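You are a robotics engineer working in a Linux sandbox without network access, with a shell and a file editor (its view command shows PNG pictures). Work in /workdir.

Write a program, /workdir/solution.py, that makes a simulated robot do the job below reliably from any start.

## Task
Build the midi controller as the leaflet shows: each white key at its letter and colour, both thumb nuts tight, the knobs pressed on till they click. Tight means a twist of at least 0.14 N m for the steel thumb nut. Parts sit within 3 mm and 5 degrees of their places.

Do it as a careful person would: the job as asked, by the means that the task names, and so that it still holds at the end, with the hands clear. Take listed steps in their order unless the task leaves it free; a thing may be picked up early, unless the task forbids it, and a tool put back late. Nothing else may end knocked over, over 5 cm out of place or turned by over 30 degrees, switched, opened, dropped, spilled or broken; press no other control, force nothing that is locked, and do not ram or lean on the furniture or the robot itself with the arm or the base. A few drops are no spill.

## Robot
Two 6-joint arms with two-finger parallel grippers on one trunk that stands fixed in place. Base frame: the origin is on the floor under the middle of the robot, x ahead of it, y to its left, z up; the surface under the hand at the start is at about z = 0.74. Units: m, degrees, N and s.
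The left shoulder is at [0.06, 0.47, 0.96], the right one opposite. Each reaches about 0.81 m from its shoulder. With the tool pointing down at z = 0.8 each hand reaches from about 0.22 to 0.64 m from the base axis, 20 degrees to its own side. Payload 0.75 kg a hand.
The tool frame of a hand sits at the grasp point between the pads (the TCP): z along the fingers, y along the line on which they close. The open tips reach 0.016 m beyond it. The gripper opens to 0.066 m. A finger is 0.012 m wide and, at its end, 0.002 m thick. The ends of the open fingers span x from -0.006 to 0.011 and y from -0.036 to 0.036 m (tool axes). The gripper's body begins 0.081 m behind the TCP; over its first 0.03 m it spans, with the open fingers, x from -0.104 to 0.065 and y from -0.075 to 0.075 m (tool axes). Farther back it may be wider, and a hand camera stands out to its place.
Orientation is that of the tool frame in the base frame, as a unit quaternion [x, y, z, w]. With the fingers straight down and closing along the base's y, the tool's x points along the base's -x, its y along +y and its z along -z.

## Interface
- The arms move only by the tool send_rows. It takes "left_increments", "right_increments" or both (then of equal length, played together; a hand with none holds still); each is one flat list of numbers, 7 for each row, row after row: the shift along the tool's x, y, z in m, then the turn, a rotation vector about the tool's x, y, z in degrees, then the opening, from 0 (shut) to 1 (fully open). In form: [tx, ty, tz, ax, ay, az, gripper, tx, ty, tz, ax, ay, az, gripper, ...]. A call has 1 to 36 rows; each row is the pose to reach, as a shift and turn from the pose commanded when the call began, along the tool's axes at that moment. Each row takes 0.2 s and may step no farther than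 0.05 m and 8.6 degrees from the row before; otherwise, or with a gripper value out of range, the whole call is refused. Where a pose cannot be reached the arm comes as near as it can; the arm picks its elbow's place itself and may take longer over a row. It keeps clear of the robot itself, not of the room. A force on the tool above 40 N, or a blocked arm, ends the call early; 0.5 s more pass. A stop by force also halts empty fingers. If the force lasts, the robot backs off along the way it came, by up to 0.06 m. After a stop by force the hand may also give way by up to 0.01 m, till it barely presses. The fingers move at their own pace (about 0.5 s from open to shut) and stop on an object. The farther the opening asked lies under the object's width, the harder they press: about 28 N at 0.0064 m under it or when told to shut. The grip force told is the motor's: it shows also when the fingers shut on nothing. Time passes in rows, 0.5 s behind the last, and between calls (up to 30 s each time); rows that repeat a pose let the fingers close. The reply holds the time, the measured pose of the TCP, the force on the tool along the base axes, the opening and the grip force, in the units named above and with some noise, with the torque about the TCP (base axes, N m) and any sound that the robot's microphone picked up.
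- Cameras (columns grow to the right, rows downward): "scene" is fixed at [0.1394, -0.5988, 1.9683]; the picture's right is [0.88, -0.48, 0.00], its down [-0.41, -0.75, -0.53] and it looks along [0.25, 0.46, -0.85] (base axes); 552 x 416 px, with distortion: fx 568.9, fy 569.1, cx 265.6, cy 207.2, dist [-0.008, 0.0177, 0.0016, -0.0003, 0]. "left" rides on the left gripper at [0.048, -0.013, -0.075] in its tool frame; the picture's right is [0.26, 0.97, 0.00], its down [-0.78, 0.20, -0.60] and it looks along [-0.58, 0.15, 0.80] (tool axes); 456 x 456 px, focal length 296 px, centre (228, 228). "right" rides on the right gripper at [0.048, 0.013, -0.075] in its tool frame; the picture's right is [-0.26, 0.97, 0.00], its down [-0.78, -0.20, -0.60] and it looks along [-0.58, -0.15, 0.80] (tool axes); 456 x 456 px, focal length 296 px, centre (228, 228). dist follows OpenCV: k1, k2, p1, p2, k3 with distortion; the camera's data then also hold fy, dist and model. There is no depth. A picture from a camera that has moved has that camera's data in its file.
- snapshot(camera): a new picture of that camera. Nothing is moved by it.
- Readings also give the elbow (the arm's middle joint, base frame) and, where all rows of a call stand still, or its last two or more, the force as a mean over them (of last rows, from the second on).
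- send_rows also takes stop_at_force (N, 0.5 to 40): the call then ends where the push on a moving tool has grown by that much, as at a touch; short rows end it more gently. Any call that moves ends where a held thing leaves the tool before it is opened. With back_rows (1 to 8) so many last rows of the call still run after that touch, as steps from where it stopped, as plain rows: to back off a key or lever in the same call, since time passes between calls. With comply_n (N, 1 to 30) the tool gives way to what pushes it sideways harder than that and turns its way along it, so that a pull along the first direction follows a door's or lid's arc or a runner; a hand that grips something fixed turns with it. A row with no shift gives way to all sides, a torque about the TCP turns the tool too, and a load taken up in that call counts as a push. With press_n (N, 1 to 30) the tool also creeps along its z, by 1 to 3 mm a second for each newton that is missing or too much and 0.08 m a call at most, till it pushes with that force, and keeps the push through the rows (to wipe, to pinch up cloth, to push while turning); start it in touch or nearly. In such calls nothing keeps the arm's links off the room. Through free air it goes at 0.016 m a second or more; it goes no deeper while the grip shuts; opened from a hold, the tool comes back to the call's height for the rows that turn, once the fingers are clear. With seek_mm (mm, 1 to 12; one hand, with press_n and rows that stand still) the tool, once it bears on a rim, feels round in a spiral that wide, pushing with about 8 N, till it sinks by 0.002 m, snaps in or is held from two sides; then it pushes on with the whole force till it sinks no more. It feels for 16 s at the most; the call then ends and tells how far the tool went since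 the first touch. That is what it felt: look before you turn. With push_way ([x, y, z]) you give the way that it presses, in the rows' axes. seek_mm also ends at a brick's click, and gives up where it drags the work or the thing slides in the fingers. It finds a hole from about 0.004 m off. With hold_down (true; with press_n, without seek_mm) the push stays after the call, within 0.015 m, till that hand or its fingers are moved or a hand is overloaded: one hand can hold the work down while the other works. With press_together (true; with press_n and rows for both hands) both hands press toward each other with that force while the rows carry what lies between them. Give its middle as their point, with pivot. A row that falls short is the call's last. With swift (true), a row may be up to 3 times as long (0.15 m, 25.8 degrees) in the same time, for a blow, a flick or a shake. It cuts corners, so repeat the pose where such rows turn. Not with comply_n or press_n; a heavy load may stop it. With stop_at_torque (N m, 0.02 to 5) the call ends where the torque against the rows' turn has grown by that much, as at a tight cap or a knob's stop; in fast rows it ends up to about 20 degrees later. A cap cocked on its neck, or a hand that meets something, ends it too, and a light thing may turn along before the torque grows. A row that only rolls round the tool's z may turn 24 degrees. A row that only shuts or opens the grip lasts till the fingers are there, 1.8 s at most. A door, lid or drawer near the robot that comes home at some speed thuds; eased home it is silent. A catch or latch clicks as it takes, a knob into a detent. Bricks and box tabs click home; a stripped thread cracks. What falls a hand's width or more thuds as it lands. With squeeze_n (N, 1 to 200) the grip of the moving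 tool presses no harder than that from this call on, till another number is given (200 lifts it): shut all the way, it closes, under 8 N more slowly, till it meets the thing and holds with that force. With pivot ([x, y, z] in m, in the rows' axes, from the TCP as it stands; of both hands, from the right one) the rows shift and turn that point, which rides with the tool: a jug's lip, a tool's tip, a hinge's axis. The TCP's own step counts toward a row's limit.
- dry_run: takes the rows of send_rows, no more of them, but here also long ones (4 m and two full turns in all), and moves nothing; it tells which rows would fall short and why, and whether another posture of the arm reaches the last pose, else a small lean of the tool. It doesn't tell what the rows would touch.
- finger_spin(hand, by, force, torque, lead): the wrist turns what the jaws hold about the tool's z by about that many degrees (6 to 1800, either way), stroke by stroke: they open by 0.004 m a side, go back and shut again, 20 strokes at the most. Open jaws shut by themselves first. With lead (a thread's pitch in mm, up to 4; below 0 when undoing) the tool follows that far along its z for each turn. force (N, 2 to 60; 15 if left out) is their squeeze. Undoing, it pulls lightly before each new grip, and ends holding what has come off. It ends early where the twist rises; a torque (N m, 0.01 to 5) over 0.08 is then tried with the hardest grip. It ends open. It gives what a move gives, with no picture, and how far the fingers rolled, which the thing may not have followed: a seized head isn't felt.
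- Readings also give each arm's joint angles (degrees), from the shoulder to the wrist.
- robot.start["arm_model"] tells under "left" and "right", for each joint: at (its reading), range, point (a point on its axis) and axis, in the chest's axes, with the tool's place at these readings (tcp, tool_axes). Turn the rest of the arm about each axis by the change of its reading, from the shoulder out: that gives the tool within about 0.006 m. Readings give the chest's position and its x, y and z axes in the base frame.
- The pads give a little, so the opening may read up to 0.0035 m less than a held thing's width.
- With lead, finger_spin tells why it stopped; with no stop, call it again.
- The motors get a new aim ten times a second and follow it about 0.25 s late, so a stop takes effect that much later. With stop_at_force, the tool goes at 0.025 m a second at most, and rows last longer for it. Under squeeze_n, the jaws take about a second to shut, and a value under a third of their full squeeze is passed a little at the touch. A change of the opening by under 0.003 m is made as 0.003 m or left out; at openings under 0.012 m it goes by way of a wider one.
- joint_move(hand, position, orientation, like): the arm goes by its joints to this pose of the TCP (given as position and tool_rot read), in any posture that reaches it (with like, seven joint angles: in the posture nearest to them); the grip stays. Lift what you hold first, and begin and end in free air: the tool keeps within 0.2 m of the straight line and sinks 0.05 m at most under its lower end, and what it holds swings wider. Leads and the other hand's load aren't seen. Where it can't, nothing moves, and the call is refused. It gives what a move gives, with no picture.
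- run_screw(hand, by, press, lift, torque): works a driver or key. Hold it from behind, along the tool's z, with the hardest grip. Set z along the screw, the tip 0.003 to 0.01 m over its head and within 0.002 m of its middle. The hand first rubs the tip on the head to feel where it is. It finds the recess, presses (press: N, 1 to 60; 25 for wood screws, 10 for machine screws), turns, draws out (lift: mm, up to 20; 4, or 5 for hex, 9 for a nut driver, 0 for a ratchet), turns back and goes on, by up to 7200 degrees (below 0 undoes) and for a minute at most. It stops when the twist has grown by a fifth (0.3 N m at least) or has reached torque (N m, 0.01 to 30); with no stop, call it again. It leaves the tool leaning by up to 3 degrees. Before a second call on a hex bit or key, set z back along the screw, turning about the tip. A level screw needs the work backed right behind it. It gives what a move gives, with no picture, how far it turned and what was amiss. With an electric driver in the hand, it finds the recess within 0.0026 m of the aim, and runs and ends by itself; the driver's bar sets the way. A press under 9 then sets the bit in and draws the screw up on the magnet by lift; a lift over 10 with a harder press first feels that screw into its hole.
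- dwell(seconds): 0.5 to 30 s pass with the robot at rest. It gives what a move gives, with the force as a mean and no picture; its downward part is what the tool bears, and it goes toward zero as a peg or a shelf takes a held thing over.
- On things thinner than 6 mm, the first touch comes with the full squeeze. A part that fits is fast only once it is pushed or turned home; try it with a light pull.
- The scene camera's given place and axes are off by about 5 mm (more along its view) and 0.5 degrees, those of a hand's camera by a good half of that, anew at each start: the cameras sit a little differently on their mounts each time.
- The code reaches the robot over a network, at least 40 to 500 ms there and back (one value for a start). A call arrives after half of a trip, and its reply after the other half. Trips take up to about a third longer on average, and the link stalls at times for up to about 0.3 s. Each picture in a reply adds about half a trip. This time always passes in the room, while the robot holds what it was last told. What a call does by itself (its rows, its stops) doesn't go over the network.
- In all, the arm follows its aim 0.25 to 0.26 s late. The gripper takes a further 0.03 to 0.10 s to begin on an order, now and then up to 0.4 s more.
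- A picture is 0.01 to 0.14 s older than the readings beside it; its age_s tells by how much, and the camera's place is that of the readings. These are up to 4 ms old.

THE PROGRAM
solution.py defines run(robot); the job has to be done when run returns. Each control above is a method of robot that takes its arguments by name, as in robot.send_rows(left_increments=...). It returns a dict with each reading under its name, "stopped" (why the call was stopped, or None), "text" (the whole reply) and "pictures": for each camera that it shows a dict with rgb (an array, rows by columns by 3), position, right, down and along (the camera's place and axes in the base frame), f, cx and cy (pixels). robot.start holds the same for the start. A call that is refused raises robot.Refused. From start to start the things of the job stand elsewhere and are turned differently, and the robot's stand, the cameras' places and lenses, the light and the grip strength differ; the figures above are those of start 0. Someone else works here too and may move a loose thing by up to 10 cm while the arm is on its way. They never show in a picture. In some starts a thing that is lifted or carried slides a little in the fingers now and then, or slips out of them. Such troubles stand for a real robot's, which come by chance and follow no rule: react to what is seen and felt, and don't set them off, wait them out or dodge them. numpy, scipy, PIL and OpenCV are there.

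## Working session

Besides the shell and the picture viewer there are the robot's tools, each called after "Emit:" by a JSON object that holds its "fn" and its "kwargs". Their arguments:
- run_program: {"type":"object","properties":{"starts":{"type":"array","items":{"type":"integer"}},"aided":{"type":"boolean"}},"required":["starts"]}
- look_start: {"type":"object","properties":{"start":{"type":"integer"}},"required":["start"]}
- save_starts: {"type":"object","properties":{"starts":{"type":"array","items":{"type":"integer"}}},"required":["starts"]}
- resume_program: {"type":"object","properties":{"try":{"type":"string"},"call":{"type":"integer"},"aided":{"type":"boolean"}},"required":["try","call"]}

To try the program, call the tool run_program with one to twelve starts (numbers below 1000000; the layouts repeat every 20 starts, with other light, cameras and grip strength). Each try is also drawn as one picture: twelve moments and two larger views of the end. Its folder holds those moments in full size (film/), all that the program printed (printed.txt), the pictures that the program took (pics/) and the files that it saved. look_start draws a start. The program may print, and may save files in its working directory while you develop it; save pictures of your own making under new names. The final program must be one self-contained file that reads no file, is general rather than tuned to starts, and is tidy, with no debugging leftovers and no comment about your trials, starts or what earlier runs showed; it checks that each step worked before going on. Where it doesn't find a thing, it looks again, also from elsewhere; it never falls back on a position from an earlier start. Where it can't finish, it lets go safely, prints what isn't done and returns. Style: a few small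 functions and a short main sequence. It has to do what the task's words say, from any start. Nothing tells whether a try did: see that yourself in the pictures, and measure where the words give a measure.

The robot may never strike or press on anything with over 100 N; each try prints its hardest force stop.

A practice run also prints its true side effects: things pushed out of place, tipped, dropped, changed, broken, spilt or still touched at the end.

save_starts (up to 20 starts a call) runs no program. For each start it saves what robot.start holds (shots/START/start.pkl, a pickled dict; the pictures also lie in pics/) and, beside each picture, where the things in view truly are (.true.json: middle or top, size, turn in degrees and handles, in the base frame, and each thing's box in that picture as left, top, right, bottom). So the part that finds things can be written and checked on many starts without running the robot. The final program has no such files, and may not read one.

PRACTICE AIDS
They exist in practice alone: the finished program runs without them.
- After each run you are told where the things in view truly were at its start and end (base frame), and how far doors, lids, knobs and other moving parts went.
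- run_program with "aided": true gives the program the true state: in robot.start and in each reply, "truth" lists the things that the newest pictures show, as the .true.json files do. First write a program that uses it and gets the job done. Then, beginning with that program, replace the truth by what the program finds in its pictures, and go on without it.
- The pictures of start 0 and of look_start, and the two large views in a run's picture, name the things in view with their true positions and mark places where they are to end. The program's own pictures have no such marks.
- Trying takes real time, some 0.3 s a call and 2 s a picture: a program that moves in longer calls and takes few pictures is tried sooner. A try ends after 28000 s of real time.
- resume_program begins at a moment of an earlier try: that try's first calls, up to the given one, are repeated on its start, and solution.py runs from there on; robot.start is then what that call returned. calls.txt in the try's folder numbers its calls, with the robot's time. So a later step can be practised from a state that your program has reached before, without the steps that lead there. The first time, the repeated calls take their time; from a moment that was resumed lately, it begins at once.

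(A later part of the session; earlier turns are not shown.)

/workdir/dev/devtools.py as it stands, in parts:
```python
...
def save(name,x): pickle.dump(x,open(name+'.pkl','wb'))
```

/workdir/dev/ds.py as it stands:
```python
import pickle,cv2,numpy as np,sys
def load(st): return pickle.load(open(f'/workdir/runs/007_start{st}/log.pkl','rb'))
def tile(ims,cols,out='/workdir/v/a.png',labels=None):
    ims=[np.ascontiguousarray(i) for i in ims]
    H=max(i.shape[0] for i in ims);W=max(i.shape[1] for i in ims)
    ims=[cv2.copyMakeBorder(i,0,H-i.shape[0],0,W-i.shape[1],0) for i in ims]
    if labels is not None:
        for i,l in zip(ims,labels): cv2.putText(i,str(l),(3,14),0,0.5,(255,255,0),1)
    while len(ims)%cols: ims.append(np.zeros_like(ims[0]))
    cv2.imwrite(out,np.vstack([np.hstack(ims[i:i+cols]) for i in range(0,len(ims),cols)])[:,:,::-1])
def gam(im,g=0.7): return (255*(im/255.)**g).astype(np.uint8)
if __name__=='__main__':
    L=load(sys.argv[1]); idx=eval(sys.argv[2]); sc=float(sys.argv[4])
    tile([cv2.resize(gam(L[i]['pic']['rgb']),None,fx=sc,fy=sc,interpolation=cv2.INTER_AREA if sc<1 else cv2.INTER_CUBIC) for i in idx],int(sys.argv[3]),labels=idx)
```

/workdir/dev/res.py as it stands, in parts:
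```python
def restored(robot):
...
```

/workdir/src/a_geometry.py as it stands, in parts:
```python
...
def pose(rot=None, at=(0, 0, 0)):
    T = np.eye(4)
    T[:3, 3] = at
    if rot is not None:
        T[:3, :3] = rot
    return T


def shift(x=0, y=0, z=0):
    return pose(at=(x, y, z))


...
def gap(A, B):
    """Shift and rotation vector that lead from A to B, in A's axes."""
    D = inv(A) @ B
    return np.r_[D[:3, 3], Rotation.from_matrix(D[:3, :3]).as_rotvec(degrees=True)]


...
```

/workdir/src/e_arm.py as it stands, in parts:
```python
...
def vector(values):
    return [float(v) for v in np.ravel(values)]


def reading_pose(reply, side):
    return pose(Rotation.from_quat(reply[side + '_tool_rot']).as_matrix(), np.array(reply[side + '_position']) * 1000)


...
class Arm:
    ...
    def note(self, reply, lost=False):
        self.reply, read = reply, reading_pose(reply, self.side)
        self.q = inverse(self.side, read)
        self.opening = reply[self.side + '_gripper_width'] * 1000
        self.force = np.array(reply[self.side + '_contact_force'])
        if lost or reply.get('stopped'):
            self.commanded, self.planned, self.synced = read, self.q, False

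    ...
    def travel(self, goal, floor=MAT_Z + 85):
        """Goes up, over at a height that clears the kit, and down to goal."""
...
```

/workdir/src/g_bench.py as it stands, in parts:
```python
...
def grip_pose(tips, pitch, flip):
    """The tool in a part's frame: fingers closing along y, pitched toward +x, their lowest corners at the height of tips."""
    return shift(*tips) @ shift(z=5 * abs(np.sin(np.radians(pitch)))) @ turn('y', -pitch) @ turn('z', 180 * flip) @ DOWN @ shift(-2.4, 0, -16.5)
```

```bash
cd /workdir; cat src/f_find.py src/g_bench.py; cat dev/mk.sh dev/mkr.sh dev/res.py dev/state.py dev/m2.py dev/x1.py
```

```text
# ---------------------------------------------------------------- finding things

# Hues against the mat: log(red / green) and log(blue / green).
HUES = {'mat': (0, 0), 'grey': (0.12, 0.11), 'wood': (0.32, -0.29), 'cheek': (0.38, -0.05), 'felt': (1.3, 0.15),
        'blue': (-0.16, 0.32), 'orange': (0.72, -1.05), 'green': (-0.7, -0.6)}
CELL = 2.0
GRID = np.dstack(np.meshgrid(np.arange(180, 800, CELL), np.arange(-700, 700, CELL), indexing='ij'))


def tint(view):
    """The picture as two hues and a brightness, all against the mat's colour."""
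    if view.tints is None:
        logs = np.log((cv2.GaussianBlur(view.rgb, (0, 0), 1.0) + 4) / (view.arm.mat_colour + 4))
        view.tints = np.dstack([logs[..., 0] - logs[..., 1], logs[..., 2] - logs[..., 1], logs.mean(2)]).astype(np.float32)
    return view.tints


def colour_masks(tints):
    nearest = norm(tints[..., None, :2] - np.array(list(HUES.values()), np.float32)).argmin(-1)
    masks = {name: nearest == k for k, name in enumerate(HUES)}
    masks['bare'] = masks['mat'] | masks['wood'] | masks['cheek']
    masks['mat'] = masks['mat'] & (tints[..., 2] > -0.7)
    masks['white'] = masks['grey'] & (tints[..., 2] > 0.2)
    masks['black'] = masks['grey'] & (tints[..., 2] < 0.1) | (tints[..., 2] < -0.85)
    masks['strip'] = masks['grey'] & (tints[..., 2] > -0.4) | masks['green']
    masks['table'] = (masks['wood'] | masks['cheek']) & (tints[..., 2] > -0.7)
    masks['steel'] = masks['grey'] & (tints[..., 2] > -1.1)
    masks['orange'] = masks['orange'] | (tints[..., 0] > 0.45) & (tints[..., 1] < -0.45)
    return masks


def floor_plan(views, z):
    """Colour masks of the table from above at height z, each spot from the view that shows it most steeply."""
    points = lifted(GRID.reshape(-1, 2), z)
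    tints, best = np.zeros((len(points), 3), np.float32), np.full(len(points), 0.55)
    for view in views:
        steep = unit(view.camera[:3, 3] - points)[:, 2] * view.shows(points)
        uv = pixel(apply(inv(view.camera), points)).reshape(GRID.shape)
        better = steep > best
        tints[better], best[better] = view.colours(uv, tint(view)).reshape(-1, 3)[better], steep[better]
    seen = (best > 0.55).reshape(GRID.shape[:2])
    return {name: mask & seen for name, mask in colour_masks(tints.reshape(seen.shape + (3,))).items()} | {'seen': seen}


def stencil(length, width, yaw):
    r = int(np.hypot(length, width) / 2 / CELL) + 6
    x, y = np.meshgrid(*[np.arange(-r, r + 1) * CELL] * 2, indexing='ij')
    c, s = np.cos(np.radians(yaw)), np.sin(np.radians(yaw))
    return np.maximum(abs(c * x + s * y) - length / 2, abs(c * y - s * x) - width / 2)


def bars(mask, clutter, length, width, count):
    """Level poses of the patches in mask that look most like a bar of that size without clutter round it, best first."""
    best, angle = np.zeros(mask.shape, np.float32), np.zeros(mask.shape)
    for yaw in np.arange(0, 180, np.clip(600 / length, 4, 45)):
        outside = stencil(length, width, yaw)
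        core, rim = outside <= 0, (outside > 5) & (outside < 12)
        score = cv2.filter2D(mask.astype(np.float32), -1, core / core.sum()) - cv2.filter2D(clutter.astype(np.float32), -1, rim / rim.sum())
        angle[score > best] = yaw
        best = np.maximum(best, score)
    found = []
    while len(found) < count and best.max() > 0.2:
        i = np.unravel_index(best.argmax(), best.shape)
        found.append(shift(*GRID[i]) @ turn('z', angle[i]))
        local = abs((GRID - GRID[i]) @ found[-1][:2, :2])
        best[(local[..., 0] < 0.6 * length + 4) & (local[..., 1] < 0.6 * width + 6)] = 0
    return found


def best_views(views, points, others, count):
    """The views that show these points best: whole, near and from above."""
    def worth(view):
        to = view.camera[:3, 3] - points.mean(0)
        return view.shows(points, others).mean() ** 2 * (0.3 + unit(to)[2]) / norm(to)
    near = [(worth(view), k) for k, view in enumerate(views) if norm(view.camera[:3, 3] - points.mean(0)) < 480]
    return [views[k] for value, k in sorted(near, reverse=True)[:count] if value > 0.25 * max(near)[0] > 0]


def tints_at(views, points, others):
    found = [view.colours(pixel(apply(inv(view.camera), points))[None], tint(view))[0][view.shows(points, others)] for view in views]
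    return np.vstack(found)


def colour_match(part, T, views, others):
    """How well the colours agree with the part at T, from 0 to 1; a white key's label has to be its own."""
    tints = tints_at(views, apply(T, part.inside), others)
    if not len(tints):
        return 0
    match = min(1, colour_masks(tints)['grey' if part.kind == 'white' else part.colour].mean() / (0.4 if part.kind == 'nut' else 0.75))
    around = apply(T, part.middle + (part.corners - part.middle) * (1 + 18 / np.ptp(part.corners, axis=0)))
    around = tints_at(views, lifted(np.r_[around, (around + np.roll(around, 1, 0)) / 2][:, :2], around[:, 2].min() + 9), [*others, (part.shape, T)])
    if len(around) > 10:
        match *= min(1, colour_masks(around)['bare'].mean() / 0.45)
    if part.kind == 'strip':
        board = tints_at(views, apply(T, [(x, y, 2) for x in range(-85, 86, 10) for y in (-8.7, 8.7)]), others)
        match *= len(board) and np.mean(board[:, 0] < -0.15) > 0.3
    if part.kind == 'white':
        match *= np.percentile(tints[:, 2], 75) > 0.2
        label = tints_at(views, apply(T, [(x, y, 15) for x in (-61, -58, -55) for y in (-4.4, 4.4)]), others) if T[2, 2] > 0.7 else ()
        if len(label) > 2:
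            hue = unit(np.median(label[:, :2], 0) - HUES['grey'])
            nearest = max(WHITE_KEYS, key=lambda letter: hue @ unit(np.array(WHITE_KEYS[letter][1]) - HUES['grey']))
            match *= 1 if nearest + ' key' == part.name else 0.3
    return match


def refine(part, views, T, others, span=8, swing=8):
    """Fits the part near T. The result's score tells how surely it is there."""
    views = best_views(views, apply(T, part.inside), others, 3)
    if not views:
        return Fit(T)
    T = slide(views[0], part.shape, T, span, 0.1 if part.round else swing, others)
    found = fit(views, part.shape, T, T, (8, 8, 8, 12, 6 + 6 * part.round, 8), others, (7, 4, 3, 2))
    found.score = found.share * min(1, found.count / 40) * colour_match(part, found.T, views, others)
    return found


def resting(part, rest, ground):
    """The part turned by rest, with its middle over the origin and its lowest point at height ground."""
    return shift(*-apply(rest, part.middle)[:2], ground - apply(rest, part.corners)[:, 2].min()) @ rest


def identify(part, views, spots, others, ground):
    """The best fit of the part at these level spots. An unusual way of lying has to fit clearly better."""
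    best = Fit(None)
    for rests, odds in RESTS[part.round]:
        if best.score > 0.85 * odds:
            break
        for spot, rest in itertools.product(spots, rests):
            for yaw in (0,) if part.round and abs(rest[2, 2]) > 0.99 else (0, 180):
                found = refine(part, views, spot @ turn('z', yaw) @ resting(part, rest, ground[tuple(cells(spot[:2, 3]))]), others)
                found.score *= odds
                best = max(best, found, key=lambda f: f.score)
    return best


def search(part, views, plan, others, ground):
    vacant = heights(others, 3) == 0
    floor = (ground == 0) & plan['black']
    mask, clutter = plan[part.colour] & vacant & ~floor, ~plan['bare'] & vacant & ~floor
    size = np.ptp(part.corners, axis=0) * (0.8 if part.kind == 'nut' else 1)
    spots = bars(mask, clutter, size[0], size[1] * (0.75 if part.kind in ('white', 'strip') else 1.1), 10 if part.kind == 'white' else 6)
    return identify(part, views, spots, others, np.maximum(ground, TABLE_Z))


def cells(points):
    return np.clip(((points[..., :2] - GRID[0, 0]) / CELL).round().astype(int), 0, np.array(GRID.shape[:2]) - 1)


def heights(things, margin=0):
    """The tops of these (shape, pose) pairs on the plan's grid; zero where there is none."""
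    top = np.zeros(GRID.shape[:2], np.float32)
    blocks = [apply(T, corners) for shape, T in things for corners in shape.corners]
    for corners in sorted(blocks, key=lambda corners: corners[:, 2].max()):
        hull = cv2.convexHull(cells(corners)[:, ::-1].astype(np.int32))
        cv2.fillConvexPoly(top, hull, float(corners[:, 2].max()))
        if margin:
            cv2.polylines(top, [hull], True, float(corners[:, 2].max()), int(2 * margin / CELL))
    return top


def ground_plan(views):
    """Heights of the table and the mat on the plan's grid; zero where there is no table."""
    def solid(name, z):
        return cv2.morphologyEx(floor_plan(views, z)[name].astype(np.uint8), cv2.MORPH_OPEN, np.ones((5, 5), np.uint8))
    labels, stats = cv2.connectedComponentsWithStats(cv2.dilate(solid('mat', MAT_Z), np.ones((3, 3), np.uint8)))[1:3]
    large = np.isin(labels, 1 + np.flatnonzero(stats[1:, cv2.CC_STAT_AREA] > 0.2 * stats[1:, cv2.CC_STAT_AREA].max()))
    box = cv2.boxPoints(cv2.minAreaRect(np.argwhere(large)[:, ::-1].astype(np.int32))).round().astype(np.int32)
    mat = cv2.fillConvexPoly(np.zeros(large.shape, np.uint8), box, 1)
    table = cv2.morphologyEx(solid('table', TABLE_Z) | mat, cv2.MORPH_CLOSE, np.ones((21, 21), np.uint8))
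    return np.where(mat, MAT_Z, table * TABLE_Z).astype(np.float32)


def spot_case(view, others=()):
    """Finds the case in one picture by a wooden cheek, wherever it stands."""
    best = Fit(None)
    cheek = floor_plan([view], MAT_Z + 32)['cheek']
    for bar, yaw, side in itertools.product(bars(cheek, cheek, 165, 26, 3), (0, 180), (-1, 1)):
        T = shift(z=MAT_Z) @ bar @ turn('z', yaw) @ shift(4.5, STUD_Y * side)
        found = fit([view], CASE, slide(view, CASE, T, 30, 9, others), T, (30, 30, 20, 6, 6, 8), others, (14, 8, 5, 3, 2))
        if found.count * found.share > best.count * best.share:
            best = found
    return best if best.share > 0.6 and best.count > 150 else None


# ---------------------------------------------------------------- calibration


def solve_errors(arm, sightings, case):
    def misses(error):
        base, mount, zero = arm.corrections(error)
        return np.r_[np.hstack([weight @ gap(seen, inv(base @ forward(arm.side, q + zero) @ mount) @ case)
                                for q, seen, weight in sightings]), error / ERROR_SPREAD]
    solved = least_squares(misses, np.zeros(18), loss='soft_l1', f_scale=2, x_scale=ERROR_SPREAD)
    arm.base, arm.mount, arm.zero = arm.corrections(solved.x)
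    arm.error = solved.x  # DEV
    return np.sqrt(np.mean(solved.fun ** 2))


def sighting(view, found):
    spread = np.linalg.inv(found.info + 1e-3 * np.eye(6)) + np.diag([0.1, 0.1, 0.1, 0.03, 0.03, 0.03]) ** 2
    return view.q, inv(view.camera) @ found.T, np.linalg.cholesky(np.linalg.inv(spread)).T


def mat_colour(view, case):
    """The mat's colour: its brightness beside the case, and its hue as it follows from the case's grey hinge bed."""
    def median(points):
        return np.median(view.colours(pixel(apply(inv(view.camera) @ case, points))[None])[0][view.shows(apply(case, points))], axis=0)
    ring = median(lifted([(x, y) for x in range(-115, 111, 10) for y in range(-135, 136, 10) if abs(x + 5) > 95 or abs(y) > 130], 0))
    bed = (median(lifted([(54, y) for y in range(-85, 86, 2)], 19.4)) + 4) / np.exp([HUES['grey'][0], 0, HUES['grey'][1]])
    return bed / bed.mean() * (ring.mean() + 4) - 4


def first_sight(arm):
    for x, y in ((510, 30), (510, -100), (510, 200), (380, 30), (510, 380), (380, 250)):
        poses = viewpoints(arm, (x, -y * SIGN[arm.side], MAT_Z), 340, MAT_Z + 150, rolls=(0,))
        if poses:
            arm.travel(min(poses, key=lambda p: p[0])[1], MAT_Z + 150)
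            view = arm.look()
            found = spot_case(view)
            if found:
                return view, found
    raise Stuck('the case is not to be seen')


def calibrate(arm, case=None):
    """Looks at the case with the wrist in many postures and solves for the arm's errors. Returns the case's pose."""
    view, found = first_sight(arm)
    if case is None:
        case = shift(*found.T[:2, 3], MAT_Z) @ turn('z', heading(found.T))
    sightings, colours = [sighting(view, found)], []
    solve_errors(arm, sightings, case)
    for k, roll in enumerate((0, 35, 70, 105, 60, 10, -35, -70, -110, -150, -175, -190)):
        poses = viewpoints(arm, case[:3, 3] + (0, 0, 20), (250, 215)[k % 2], MAT_Z + 100, rolls=(-roll * SIGN[arm.side],))
        if not poses:
            continue
        arm.travel(min(poses, key=lambda p: p[0] / 100 + p[1][:2, 2] @ (np.cos(2.4 * k), np.sin(2.4 * k)))[1], MAT_Z + 100)
        view = arm.look()
        found = fit([view], CASE, slide(view, CASE, case, 20 if len(sightings) < 5 else 8, 4), case, (20, 20, 20, 4, 4, 4), (), (12, 6, 3, 2))
        print(k, arm.q.round(), round(found.share, 2), int(found.count), gap(case, found.T).round(1))  # DEV
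        if found.share > 0.65 and found.count > 150:
            sightings.append(sighting(view, found))
            colours.append(mat_colour(view, found.T))
            misfit = solve_errors(arm, sightings, case)
    print('calibrated', len(sightings), round(misfit, 2), arm.error.round(1))  # DEV
    arm.misfit = misfit  # DEV
    arm.mat_colour, arm.margin = np.nanmedian(colours, 0), 6
    return case


class Stuck(Exception):
    """The job cannot go on."""


def park(arm):
    arm.travel(shift(230, -430 * SIGN[arm.side], 930) @ DOWN, MAT_Z + 120)


def survey(arm, home, offset=0):
    """Pictures of the arm's half of the table."""
    views = []
    for x, y in ((30, 20), (30, 230), (30, 440), (-110, 440), (-110, 230), (-110, 20), (-240, 20), (-240, 230), (-240, 440)):
        target = home[:3, 3] + (x + offset, -(y + 1.5 * offset) * SIGN[arm.side], 0)
        poses = viewpoints(arm, target, 280, MAT_Z + 140, rolls=(0,))
        if poses:
            arm.travel(min(poses, key=lambda p: p[0] + max(0, p[1][0, 3] - 520))[1], MAT_Z + 140)
            views.append(arm.look())
    return views


# ---------------------------------------------------------------- what is known of the table


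class Bench:
    def __init__(self, robot):
        self.robot, self.arms, self.parts = robot, [Arm(robot, side) for side in SIGN], kit()
        self.case = self.home = self.ground = None

    def others(self, part=None):
        """The case and all parts that stand somewhere, but for this one."""
        skip = [part] + [arm.held for arm in self.arms]
        return [(CASE, self.case)] + [(p.shape, self.case @ p.seat if p.seated else p.T)
                                      for p in self.parts if p not in skip and (p.seated or p.T is not None)]

    def fits(self, shape, T, part=None, margin=1.5):
        """Whether the shape at T stays clear of the ground and of everything but part."""
        skin = apply(T, shape.skin)
        return ((skin[:, 2] > self.ground[tuple(cells(skin).T)] + min(margin, 1.5)).all()
                and not any(shape.touches(other, inv(T) @ at, margin) for other, at in self.others(part)))


def grip_pose(tips, pitch, flip):
    """The tool in a part's frame: fingers closing along y, pitched toward +x, their lowest corners at the height of tips."""
    return shift(*tips) @ shift(z=5 * abs(np.sin(np.radians(pitch)))) @ turn('y', -pitch) @ turn('z', 180 * flip) @ DOWN @ shift(-2.4, 0, -16.5)


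#!/bin/bash
# usage: mk.sh main.py  -> solution.py from src/*.py (without the z_ main) plus main
cd /workdir; cat src/[a-y]_*.py dev/devtools.py "$1" > solution.py; python3 -m py_compile solution.py
#!/bin/bash
# usage: mkr.sh start main.py
cd /workdir; cat src/[a-y]_*.py dev/devtools.py dev/state$1.py dev/res.py "$2" > solution.py; python3 -m py_compile solution.py
def restored(robot):
    st=dict(robot.start);st['pictures']={s:dict(right=[1,0,0],down=[0,1,0],along=[0,0,1],position=[0,0,0]) for s in SIGN}
    class R:
        start=st;log=[]
        def __getattr__(s,n):
            def f(**k):
                r=getattr(robot,n)(**k);R.log.append((n,k,{a:b for a,b in r.items() if a not in('pictures','truth')}));return r
            return f
    b=Bench(R());b.case=b.home=STATE['case'];b.ground=STATE['ground']
    for a,e,bias,m in zip(b.arms,STATE['err'],STATE['bias'],STATE['mat']):
        a.base,a.mount,a.zero=a.corrections(e);a.camera_bias=bias;a.mat_colour=m;a.margin=6
    for p in b.parts: p.T=STATE['T'][p.name]
    b.part={p.name:p for p in b.parts}
    return b
# builds a resume state from a 009 survey
from c4 import *
import base64,zlib
st=int(sys.argv[1]);V,case,toT=survey_data(st);d=pickle.load(open(f'/workdir/runs/009_start{st}/survey.pkl','rb'))
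plan=floor_plan(V,MAT_Z+10);ground=ground_plan(V);P=kit();others=[(CASE,case)];Ts={}
for p in sorted(P,key=lambda p:-np.ptp(p.corners,axis=0)[0]):
    f=search(p,V,plan,others,ground);Ts[p.name]=f.T;others.append((p.shape,f.T));print(p.name,round(f.score,2),apply(toT@f.T,p.middle).round(),end='; ')
S=dict(case=case,err=d['err'],bias=d['bias'],mat=[[v for v in V if v.arm.side==s][0].arm.mat_colour for s in SIGN],T=Ts,ground=ground,toT=toT)
open(f'/workdir/dev/state{st}.py','w').write("STATE=pickle.loads(zlib.decompress(base64.b64decode(%r)))\n"%base64.b64encode(zlib.compress(pickle.dumps(S))))
def run(robot):
    arms=[Arm(robot,s) for s in('left','right')];L,R=arms
    park(R);case=None;V=[]
    import builtins;pr=builtins.print;builtins.print=lambda *a,**k:None
    for a in arms:
        case=calibrate(a,case);V+=survey(a,case);park(a)
    builtins.print=pr
    save('survey',dict(case=case,views=[pack(v) for v in V],err=[a.error for a in arms],bias=[a.camera_bias for a in arms]))
    print(len(V),[round(a.misfit,2) for a in arms])
def run(robot):
    b=restored(robot);L,R=b.arms;LOG=[]
    for y,x,p in ((82,0,25),(35,-45,25),(-35,-50,30),(82,0,0)):
        G=b.case@shift(x,y,70)@grip_pose((0,0,0),p,1)
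        if not L.reaches(G): continue
        L.travel(shift(z=25)@G);L.follow(L.line(G,5),rest=2)
        goal=L.joints(G);aim=inverse('left',L.commanded);pt=apply(inv(G),apply(b.case,(59.5,y,55)));print('goal',goal,round(stretch('left',inv(L.base)@G)))
        way=L.way.copy()
        for k in range(7):
            e=goal-L.q;print(k,apply(L.tool(),pt)-apply(G,pt),'e',e,'aim-q',aim-L.q)
            LOG.append((goal,aim.copy(),L.q.copy()))
            if k in(0,6): L.send([aim]*3);print('  ',apply(L.tool(),pt)-apply(G,pt));e=goal-L.q
            act=abs(e)>np.array([.025,.03,.04,.08,.08,.15])
            aim=aim+act*(e+(np.sign(e)-way)*0.7*friction(goal)[1]);way=np.where(act,np.sign(e),way)
            L.send([aim]*3)
    save('log',(LOG,b.robot.log))
```

```bash
cd /workdir; cat dev/lib.py dev/c4.py dev/devtools.py; head -c 6000 runs/010_start1/printed.txt
```

```text
import glob,pickle,sys,os,time
for _f in sorted(glob.glob('/workdir/src/*.py')):
    if os.path.basename(_f)<os.environ.get('UPTO','z'): exec(compile(open(_f).read(),_f,'exec'))
from ds import load,tile,gam
np.set_printoptions(suppress=True,precision=2,linewidth=170)
def given(p): return pose(Rotation.from_matrix(np.array([p['right'],p['down'],p['along']]).T).as_matrix(),np.array(p['position'])*1000)
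def nominal_mount(side):
    s={'left':-1,'right':1}[side]
    return shift(48.2,12.75*s,-74.6)@turn('z',-90+14.85*s)@turn('x',36.68)@turn('z',180)
def draw(view,items,sc=2,others=(),mask=False):
    im=cv2.resize(gam(view.rgb.astype(np.uint8)),None,fx=sc,fy=sc,interpolation=cv2.INTER_CUBIC)
    if mask:
        m=cv2.resize(view.covered.astype(np.uint8),None,fx=sc,fy=sc); cv2.drawContours(im,cv2.findContours(m,cv2.RETR_LIST,cv2.CHAIN_APPROX_NONE)[0],-1,(255,0,255),1)
    for k,(shape,T) in enumerate(items):
        rows=view.edges(shape,T,others)
        if not len(rows): continue
        uv,n,_=view.project(rows,T)
        for p in (uv+0.5)*sc-0.5: cv2.circle(im,tuple((p*16).round().astype(int)),12,[(0,255,255),(255,255,0),(255,0,255),(0,255,0)][k%4],-1,cv2.LINE_AA,4)
    return im
def bundle(make,P,free,obs,iters=3,prior=3.0,bloom=True,verbose=True,reaches=(4,2)):
    """obs: list of dict(view,T,others,spread[,prior]); refines geometry P[free] with per-view poses eliminated."""
    P=dict(P);P0=dict(P)
    for it in range(iters):
        S=make(P);Sd=[]
        for k in free:
            Q=dict(P);Q[k]+=1e-3;Sd.append(make(Q))
        n=len(free)+1;H=np.zeros((n,n));g=np.zeros(n);E=[];sh=[]
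        for o in obs:
            v=o['view'];sp=o.get('spread',[10,10,10,3,3,3]);f=fit(v,S,o['T'],o.get('prior',o['T']),sp,o.get('others',()),reaches=reaches);o['T']=f.T;o['fit']=f
            if not f.count: continue
            eye=apply(inv(f.T),v.camera[:3,3]);allr=S.outline(eye)
            rows,found,normal,w=f.found
            idx=np.array([np.argmin(norm(allr[:,:6]-r[:6])) for r in rows])
            uv,nn,m=v.project(allr[idx],f.T);e=((found-uv)*normal).sum(1);J=np.einsum('ni,nij->nj',normal,m)
            G=np.zeros((len(e),n))
            for j,sd in enumerate(Sd):
                a=sd.outline(eye)
                if len(a)==len(allr): G[:,j]=((v.project(a[idx],f.T)[0]-uv)*normal).sum(1)/1e-3
            if bloom:
                c=v.colours(np.stack([found+1.5*normal,found-1.5*normal],1)).mean(2);G[:,-1]=(c[:,1]-c[:,0])/(c.sum(1)+20)*2
            A=np.linalg.inv(J.T@(J*w[:,None])+np.diag(1/np.array(sp,float)**2));B=J.T@(G*w[:,None])
            H+=G.T@(G*w[:,None])-B.T@A@B;g+=G.T@(w*e)-B.T@A@(J.T@(w*e)-gap(o.get('prior',f.T),f.T)/np.array(sp,float)**2);E.append(np.sqrt((w*e*e).sum()/w.sum()));sh.append(f.share)
        H+=np.eye(n)/prior**2;g[:-1]-=np.array([P[k]-P0[k] for k in free])/prior**2
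        d=np.linalg.solve(H,g)
        for k,x in zip(free,d): P[k]+=x
    sd=np.sqrt(np.diag(np.linalg.inv(H)))
    if verbose: print('rms',np.mean(E).round(3),'share',np.mean(sh).round(3),'bloom',d[-1].round(2),' '.join(f'{k}={P[k]:.2f}'+(f'({s:.1f})' if s>0.1 else '') for k,s in zip(free,sd)))
    return P
_L={}
def dsview(st,i,margin=4):
    if 'cal' not in _L: _L['cal']=pickle.load(open('/workdir/dev/cal.pkl','rb'))
    if st not in _L: _L[st]=load(st)
    c=_L['cal'][st,i];e=_L[st][i]
    v=View(e['pic']['rgb'],c['cam'],finger_mask(c['mount'],e['read'][e['side']+'_gripper_width']*1000,margin));v.cal=c;v.truth=e['truth'];return v
def plan_view(v,T,xr,yr,res,grid=10):
    """picture of plane z=0 of T; x to the right, y up"""
    X,Y=np.meshgrid(np.arange(xr[0],xr[1],res),np.arange(yr[1],yr[0],-res))
    uv=pixel(apply(inv(v.camera)@T,np.dstack([X,Y,0*X]))).astype(np.float32)
    im=gam(np.clip(cv2.remap(v.rgb,uv,None,cv2.INTER_CUBIC),0,255))
    for x in np.arange(np.ceil(xr[0]/grid)*grid,xr[1],grid):
        u=int((x-xr[0])/res);im[-5:,u]=(0,255,255);cv2.putText(im,'%d'%x,(u-8,im.shape[0]-7),0,0.3,(0,255,255))
    for y in np.arange(np.ceil(yr[0]/grid)*grid,yr[1],grid):
        u=min(int((yr[1]-y)/res),len(im)-1);im[u,:5]=(0,255,255);cv2.putText(im,'%d'%y,(6,u+3),0,0.3,(0,255,255))
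    return im
class _A: pass
def unpack(d):
    v=View(d['rgb'],d['camera'],np.unpackbits(d['covered'])[:456*456].reshape(456,456)>0);v.q=d['q'];v.tool=d['tool'];v.arm=_A();v.arm.mat_colour=d['mat'];v.arm.side=d['side'];v.arm.mount=d['mount'];return v
PAL=dict(mat=(90,120,90),grey=(20,20,20),wood=(200,170,110),cheek=(130,70,40),felt=(230,0,0),blue=(60,110,220),orange=(255,140,0),green=(0,220,0),white=(255,255,255))
def planpic(m):
    im=np.full(m['mat'].shape+(3,),(70,0,70),np.uint8)
    for k,c in PAL.items(): im[m[k]]=c
    return np.ascontiguousarray(im[::-1,::-1])
from lib import *
import json
STAND={0:(0,0),10:(0,0),12:(0,0),1:(-50,0),11:(-50,0),14:(-50,0),2:(-100,-150),4:(0,-50),6:(0,-50),5:(-100,0),9:(-100,-50),16:(-100,-50),15:(-100,-100),17:(-100,-100),19:(-100,-100)}
def truth(st):
    d={}
    for f in glob.glob(f'/workdir/shots/{st%20}/pics/*.true.json'):
        for t in json.load(open(f))['things']: d[t['name'],tuple(t['centre'])]=t
    return list(d.values())
def survey_data(st,run='009'):
    d=pickle.load(open(f'/workdir/runs/{run}_start{st}/survey.pkl','rb'))
    dx,dy=STAND.get(st%20,(-50,-100))
    V=[unpack(v) for v in d['views']]
    for side in SIGN:
        W=[v for v in V if v.arm.side==side];m=np.nanmedian([mat_colour(v,d['case']) for v in W if v.shows(apply(d['case'],[(54,0,19.4)]))[0]],0)
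        for v in W: v.arm.mat_colour=m/m.mean()*v.arm.mat_colour.mean()
    return V,d['case'],shift(575+dx,40+dy,749)@inv(d['case'])
if __name__=='__main__':
  ims=[]
  for st in eval(sys.argv[1]):
    V,case,toT=survey_data(st);t0=time.time()
    plan=floor_plan(V,MAT_Z+10);ground=ground_plan(V);mat=ground==TABLE_Z
    P=kit();others=[(CASE,case)];TT=truth(st);im=planpic(plan);s=''
    for p in sorted(P,key=lambda p:-np.ptp(p.corners,axis=0)[0]):
        f=search(p,V,plan,others,ground)
        if f.T is None: s+=f' [{p.name} none]';continue
        p.T=f.T;others.append((p.shape,f.T));c=apply(toT@f.T,p.middle)
        t=min(TT,key=lambda t:norm(np.array(t['centre'])*1000-c));e=norm(np.array(t['centre'])*1000-c);tilt=np.degrees(np.arccos(f.T[2,2]))
        same=t['name'].replace('low ','')==p.name.lower() or p.kind in ('black','nut','rail') and p.kind in t['name']
        s+=f' {p.name[:2] if p.kind!="strip" else "st"}{f.score*100:.0f}'+(f'/t{tilt:.0f}' if tilt>4 else '')+('' if e<4 and same and abs(tilt-t.get('tilt',0))<5 else f'<{c[0]:.0f},{c[1]:.0f},{c[2]:.0f}>' if e>12 else f'!({e:.0f},{t.get("tilt")},{t["name"]})')
    print(st,f'{time.time()-t0:.0f}s',s)
    h=heights(others)>0;cv2.drawContours(im,cv2.findContours(h[::-1,::-1].astype(np.uint8),cv2.RETR_LIST,1)[0],-1,(255,0,255),1);cv2.drawContours(im,cv2.findContours(mat[::-1,::-1].astype(np.uint8),cv2.RETR_LIST,1)[0],-1,(0,255,255),1);ims.append(im)
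  tile(ims,2,out=sys.argv[2])
import pickle,time,base64,zlib
np.set_printoptions(suppress=True,precision=2,linewidth=170)
def pack(v): return dict(rgb=v.rgb.astype(np.uint8),camera=v.camera,covered=np.packbits(v.covered),q=v.q,tool=v.tool,side=v.arm.side,mat=v.arm.mat_colour,mount=v.arm.mount)
def save(name,x): pickle.dump(x,open(name+'.pkl','wb'))
goal [  44.12   39.66   77.49  -24.94   44.72 -123.45] 507
0 [-0.64 -0.06 -1.2 ] e [-0.01 -0.16  0.21 -0.26 -0.29  0.27] aim-q [ 0.29 -0.6   0.16 -0.36 -0.39  0.52]
   [-0.73 -0.07 -1.59]
1 [-0.34  0.91 -2.93] e [-0.06 -0.22 -0.28  0.47  0.33 -0.67] aim-q [ 0.24 -1.84 -0.21  0.13  0.03 -0.07]
2 [-2.55  2.5  -4.18] e [-0.03 -0.14 -0.36 -0.01 -0.23 -0.12] aim-q [-0.21 -1.98 -1.07  0.25 -0.06 -0.53]
3 [-0.35  0.59 -0.96] e [ 0.01 -0.09  0.06 -0.08 -0.18  0.03] aim-q [-0.2  -2.07 -1.    0.19 -0.38 -0.38]
4 [ 0.58 -3.01  1.49] e [-0.04  0.06  0.1  -0.26  0.43  0.24] aim-q [-0.25 -2.01 -0.41  0.01  0.06 -0.17]
5 [0.22 0.39 0.44] e [ 0.09  0.09 -0.04 -0.17  0.02  0.14] aim-q [-0.16 -0.9  -0.45 -0.31  0.22  0.32]
6 [0.9  1.3  1.12] e [ 0.08  0.06  0.07  0.15 -0.19 -0.13] aim-q [ 0.34 -0.84 -0.34 -0.16  0.01  0.05]
   [0.81 1.31 0.92]
goal [  51.47   40.41   76.07  -26.68   48.06 -115.84] 511
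0 [-0.07  0.83 -1.45] e [-0.   -0.24  0.24 -0.03 -0.32 -0.09] aim-q [ 0.3  -0.68  0.19 -0.13 -0.42  0.16]
   [-0.27  0.95 -1.73]
1 [-1.21 -0.28 -3.76] e [-0.02 -0.23 -0.19 -0.16  0.28  0.14] aim-q [-0.19 -2.    0.06 -0.26 -0.25 -0.12]
2 [-0.64  1.27 -3.31] e [-0.04 -0.3  -0.04  0.2  -0.15  0.01] aim-q [-0.21 -2.3  -0.47 -0.07 -0.26 -0.25]
3 [0.11 0.01 0.32] e [-0.03  0.02 -0.04  0.19 -0.02  0.05] aim-q [-0.24 -2.28 -0.52  0.26 -0.42 -0.2 ]
4 [ 0.2  -2.52  3.33] e [ 0.04  0.38 -0.09 -0.38  0.4   0.3 ] aim-q [-0.2  -1.91 -0.61 -0.12  0.    0.05]
5 [ 1.12 -0.72  4.63] e [ 0.    0.43 -0.15  0.25  0.22 -0.19] aim-q [ 0.22 -0.45 -0.76 -0.01  0.36  0.21]
6 [-1.51  2.23 -2.53] e [ 0.01 -0.16  0.14 -0.36 -0.59 -0.06] aim-q [ 0.23 -0.61 -0.61 -0.23 -0.23 -0.2 ]
   [-1.51  1.81 -2.54]
goal [  57.79   50.35   58.71  -31.25   55.48 -110.3 ] 554
0 [-1.55  0.7  -2.33] e [ 0.01  0.05 -0.28 -0.29 -0.04  0.37] aim-q [ 0.31 -0.46 -0.33 -0.39 -0.14  0.62]
   [-1.65  0.71 -2.63]
1 [-0.48  0.63 -1.91] e [ 0.01 -0.06 -0.19 -0.01  0.1  -0.04] aim-q [ 0.31 -0.53 -1.05 -0.39 -0.    0.54]
2 [0.57 0.2  1.48] e [ 0.01  0.08  0.03  0.12 -0.05 -0.1 ] aim-q [ 0.31 -1.53 -1.02 -0.25  0.09  0.48]
3 [0.45 0.82 1.38] e [ 0.02 -0.04  0.35 -0.05 -0.43 -0.1 ] aim-q [ 0.32 -0.48 -0.69 -0.16 -0.29  0.47]
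4 [-0.38 -0.93 -0.55] e [-0.02 -0.09  0.16 -0.22  0.07 -0.13] aim-q [ 0.28 -1.66 -0.04 -0.34 -0.36  0.45]
5 [-0.57 -1.02 -1.3 ] e [-0.02  0.09 -0.43 -0.02  0.63 -0.23] aim-q [ 0.28 -1.58 -0.48 -0.49  0.19  0.35]
6 [ 0.24  1.62 -0.73] e [-0.05 -0.19  0.14  0.33 -0.36 -0.21] aim-q [ 0.25 -0.68 -0.83 -0.15 -0.03 -0.21]
   [ 0.24  1.41 -0.73]
goal [  37.82   54.15   45.83   -1.23   77.99 -143.76] 578
0 [ 1.6   3.45 -2.28] e [ 0.32 -0.06 -0.32  0.07  0.26  0.09] aim-q [ 0.02 -0.6  -0.37  0.17  0.16 -0.16]
   [ 1.5   3.62 -2.68]
1 [-0.31 -0.88 -1.09] e [ 0.   -0.02 -0.17 -0.2   0.27  0.17] aim-q [ 0.42 -1.78 -1.    0.06  0.53 -0.08]
2 [-1.04  0.68 -1.4 ] e [-0.01 -0.13  0.03  0.03 -0.28  0.12] aim-q [ 0.4  -1.89 -0.97 -0.05  0.25  0.4 ]
3 [ 0.92 -1.28 -0.08] e [-0.01 -0.13  0.19 -0.06  0.2   0.14] aim-q [ 0.4  -2.02 -0.81 -0.14  0.31  0.41]
4 [-1.9   1.24 -0.2 ] e [-0.03  0.07 -0.1   0.05 -0.51  0.1 ] aim-q [ 0.38 -1.94 -0.42 -0.02 -0.06  0.38]
5 [ 1.65 -1.18  2.24] e [-0.01  0.06  0.23  0.08  0.16  0.11] aim-q [-0.05 -0.77 -0.68  0.   -0.04  0.38]
6 [-0.2   0.36 -0.18] e [-0.02 -0.07  0.1   0.08 -0.16 -0.13] aim-q [-0.06 -0.84 -0.09  0.01 -0.06  0.14]
   [-0.4   0.64 -0.48]
```

View /workdir/start0/pics/000_scene.png

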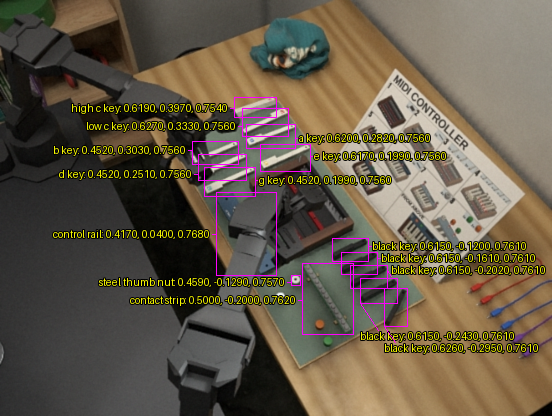

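```bash
cd /workdir; cat > dev/x2.py <<'E'
def run(robot):
    b=restored(robot);L,R=b.arms;LOG=[]
    G=b.case@shift(-20,60,90)@grip_pose((0,0,0),25,1)
    L.travel(G)
    def raw(tag,Ts,**k):
        rows=[np.r_[gap(L.commanded,T)/(1000,1000,1000,1,1,1),1.0] for T in Ts];L.commanded=Ts[-1]
        L.note(b.robot.send_rows(left_increments=vector(rows),**k));LOG.append((tag,L.commanded.copy(),reading_pose(L.reply,'left'),L.force.copy(),L.reply['clock']))
    C=L.commanded.copy()
    for k in range(4): raw('hold',[L.commanded]*3)
    for d in (0.01,0.1,0.3):
        for k in range(6): raw('tiny%g'%d,[shift(x=d*(-1)**k)@L.commanded]*3)
    for n in (1,4,16):
        for k in range(5):
            raw('up',[shift(z=20)@C]*2)
            raw('down%d'%n,[shift(z=20-20*(i+1)/n)@C for i in range(n)]+[C]*2)
    for k in range(5):
        raw('updown',[shift(z=20)@C]*2+[shift(z=20-5*(i+1))@C for i in range(4)]+[C]*2)
    for ax in range(3):
        for k in range(8): raw('stair%d'%ax,[pose(at=np.eye(3)[ax]*0.5)@L.commanded]*2)
    for k in range(4): raw('hold',[L.commanded]*3)
    save('log',LOG)
E
dev/mkr.sh 1 dev/x2.py
```

```text
(no output)
```

Emit:
{"fn": "resume_program", "kwargs": {"try": "009_start1", "call": 102}}

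```text
start 1: the program ran to its end; ended at 310 s after 90 calls; force stops 0; side effects: none; picture: runs/011_start1/film.png
truly, at the start (base frame, m): contact strip middle [0.45, -0.2, 0.762], turned -90.0 degrees; low c key middle [0.567, 0.303, 0.756], turned -90.0 degrees; black key middle [0.565, -0.12, 0.761], turned -90.0 degrees; d key middle [0.402, 0.251, 0.756], turned -90.0 degrees; black key middle [0.565, -0.161, 0.761], turned -90.0 degrees; e key middle [0.567, 0.199, 0.756], turned -90.0 degrees; f key middle [0.39, 0.469, 0.747], turned -53.0 degrees; black key middle [0.565, -0.202, 0.761], turned -90.0 degrees; g key middle [0.402, 0.199, 0.756], turned -90.0 degrees; black key middle [0.565, -0.243, 0.761], turned -90.0 degrees; a key middle [0.567, 0.251, 0.756], turned -90.0 degrees; black key middle [0.433, -0.4, 0.752], turned 167.0 degrees; b key middle [0.379, 0.291, 0.756], turned -89.0 degrees; high c key middle [0.593, 0.417, 0.753], turned 50.0 degrees; control rail middle [0.367, 0.04, 0.768], turned -90.0 degrees; steel thumb nut middle [0.377, -0.112, 0.757], turned 138.0 degrees
truly, at the end (base frame, m): contact strip middle [0.45, -0.2, 0.762], turned -90.0 degrees; low c key middle [0.567, 0.303, 0.756], turned -90.0 degrees; black key middle [0.565, -0.12, 0.761], turned -90.0 degrees; d key middle [0.402, 0.251, 0.756], turned -90.0 degrees; black key middle [0.565, -0.161, 0.761], turned -90.0 degrees; e key middle [0.567, 0.199, 0.756], turned -90.0 degrees; f key middle [0.39, 0.469, 0.747], turned -53.0 degrees; black key middle [0.565, -0.202, 0.761], turned -90.0 degrees; g key middle [0.402, 0.199, 0.756], turned -90.0 degrees; black key middle [0.565, -0.243, 0.761], turned -90.0 degrees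; a key middle [0.567, 0.251, 0.756], turned -90.0 degrees; black key middle [0.433, -0.4, 0.752], turned 167.0 degrees; b key middle [0.379, 0.291, 0.756], turned -89.0 degrees; high c key middle [0.593, 0.417, 0.753], turned 50.0 degrees; control rail middle [0.367, 0.04, 0.768], turned -90.0 degrees; steel thumb nut middle [0.316, -0.175, 0.757], turned 57.0 degrees
```

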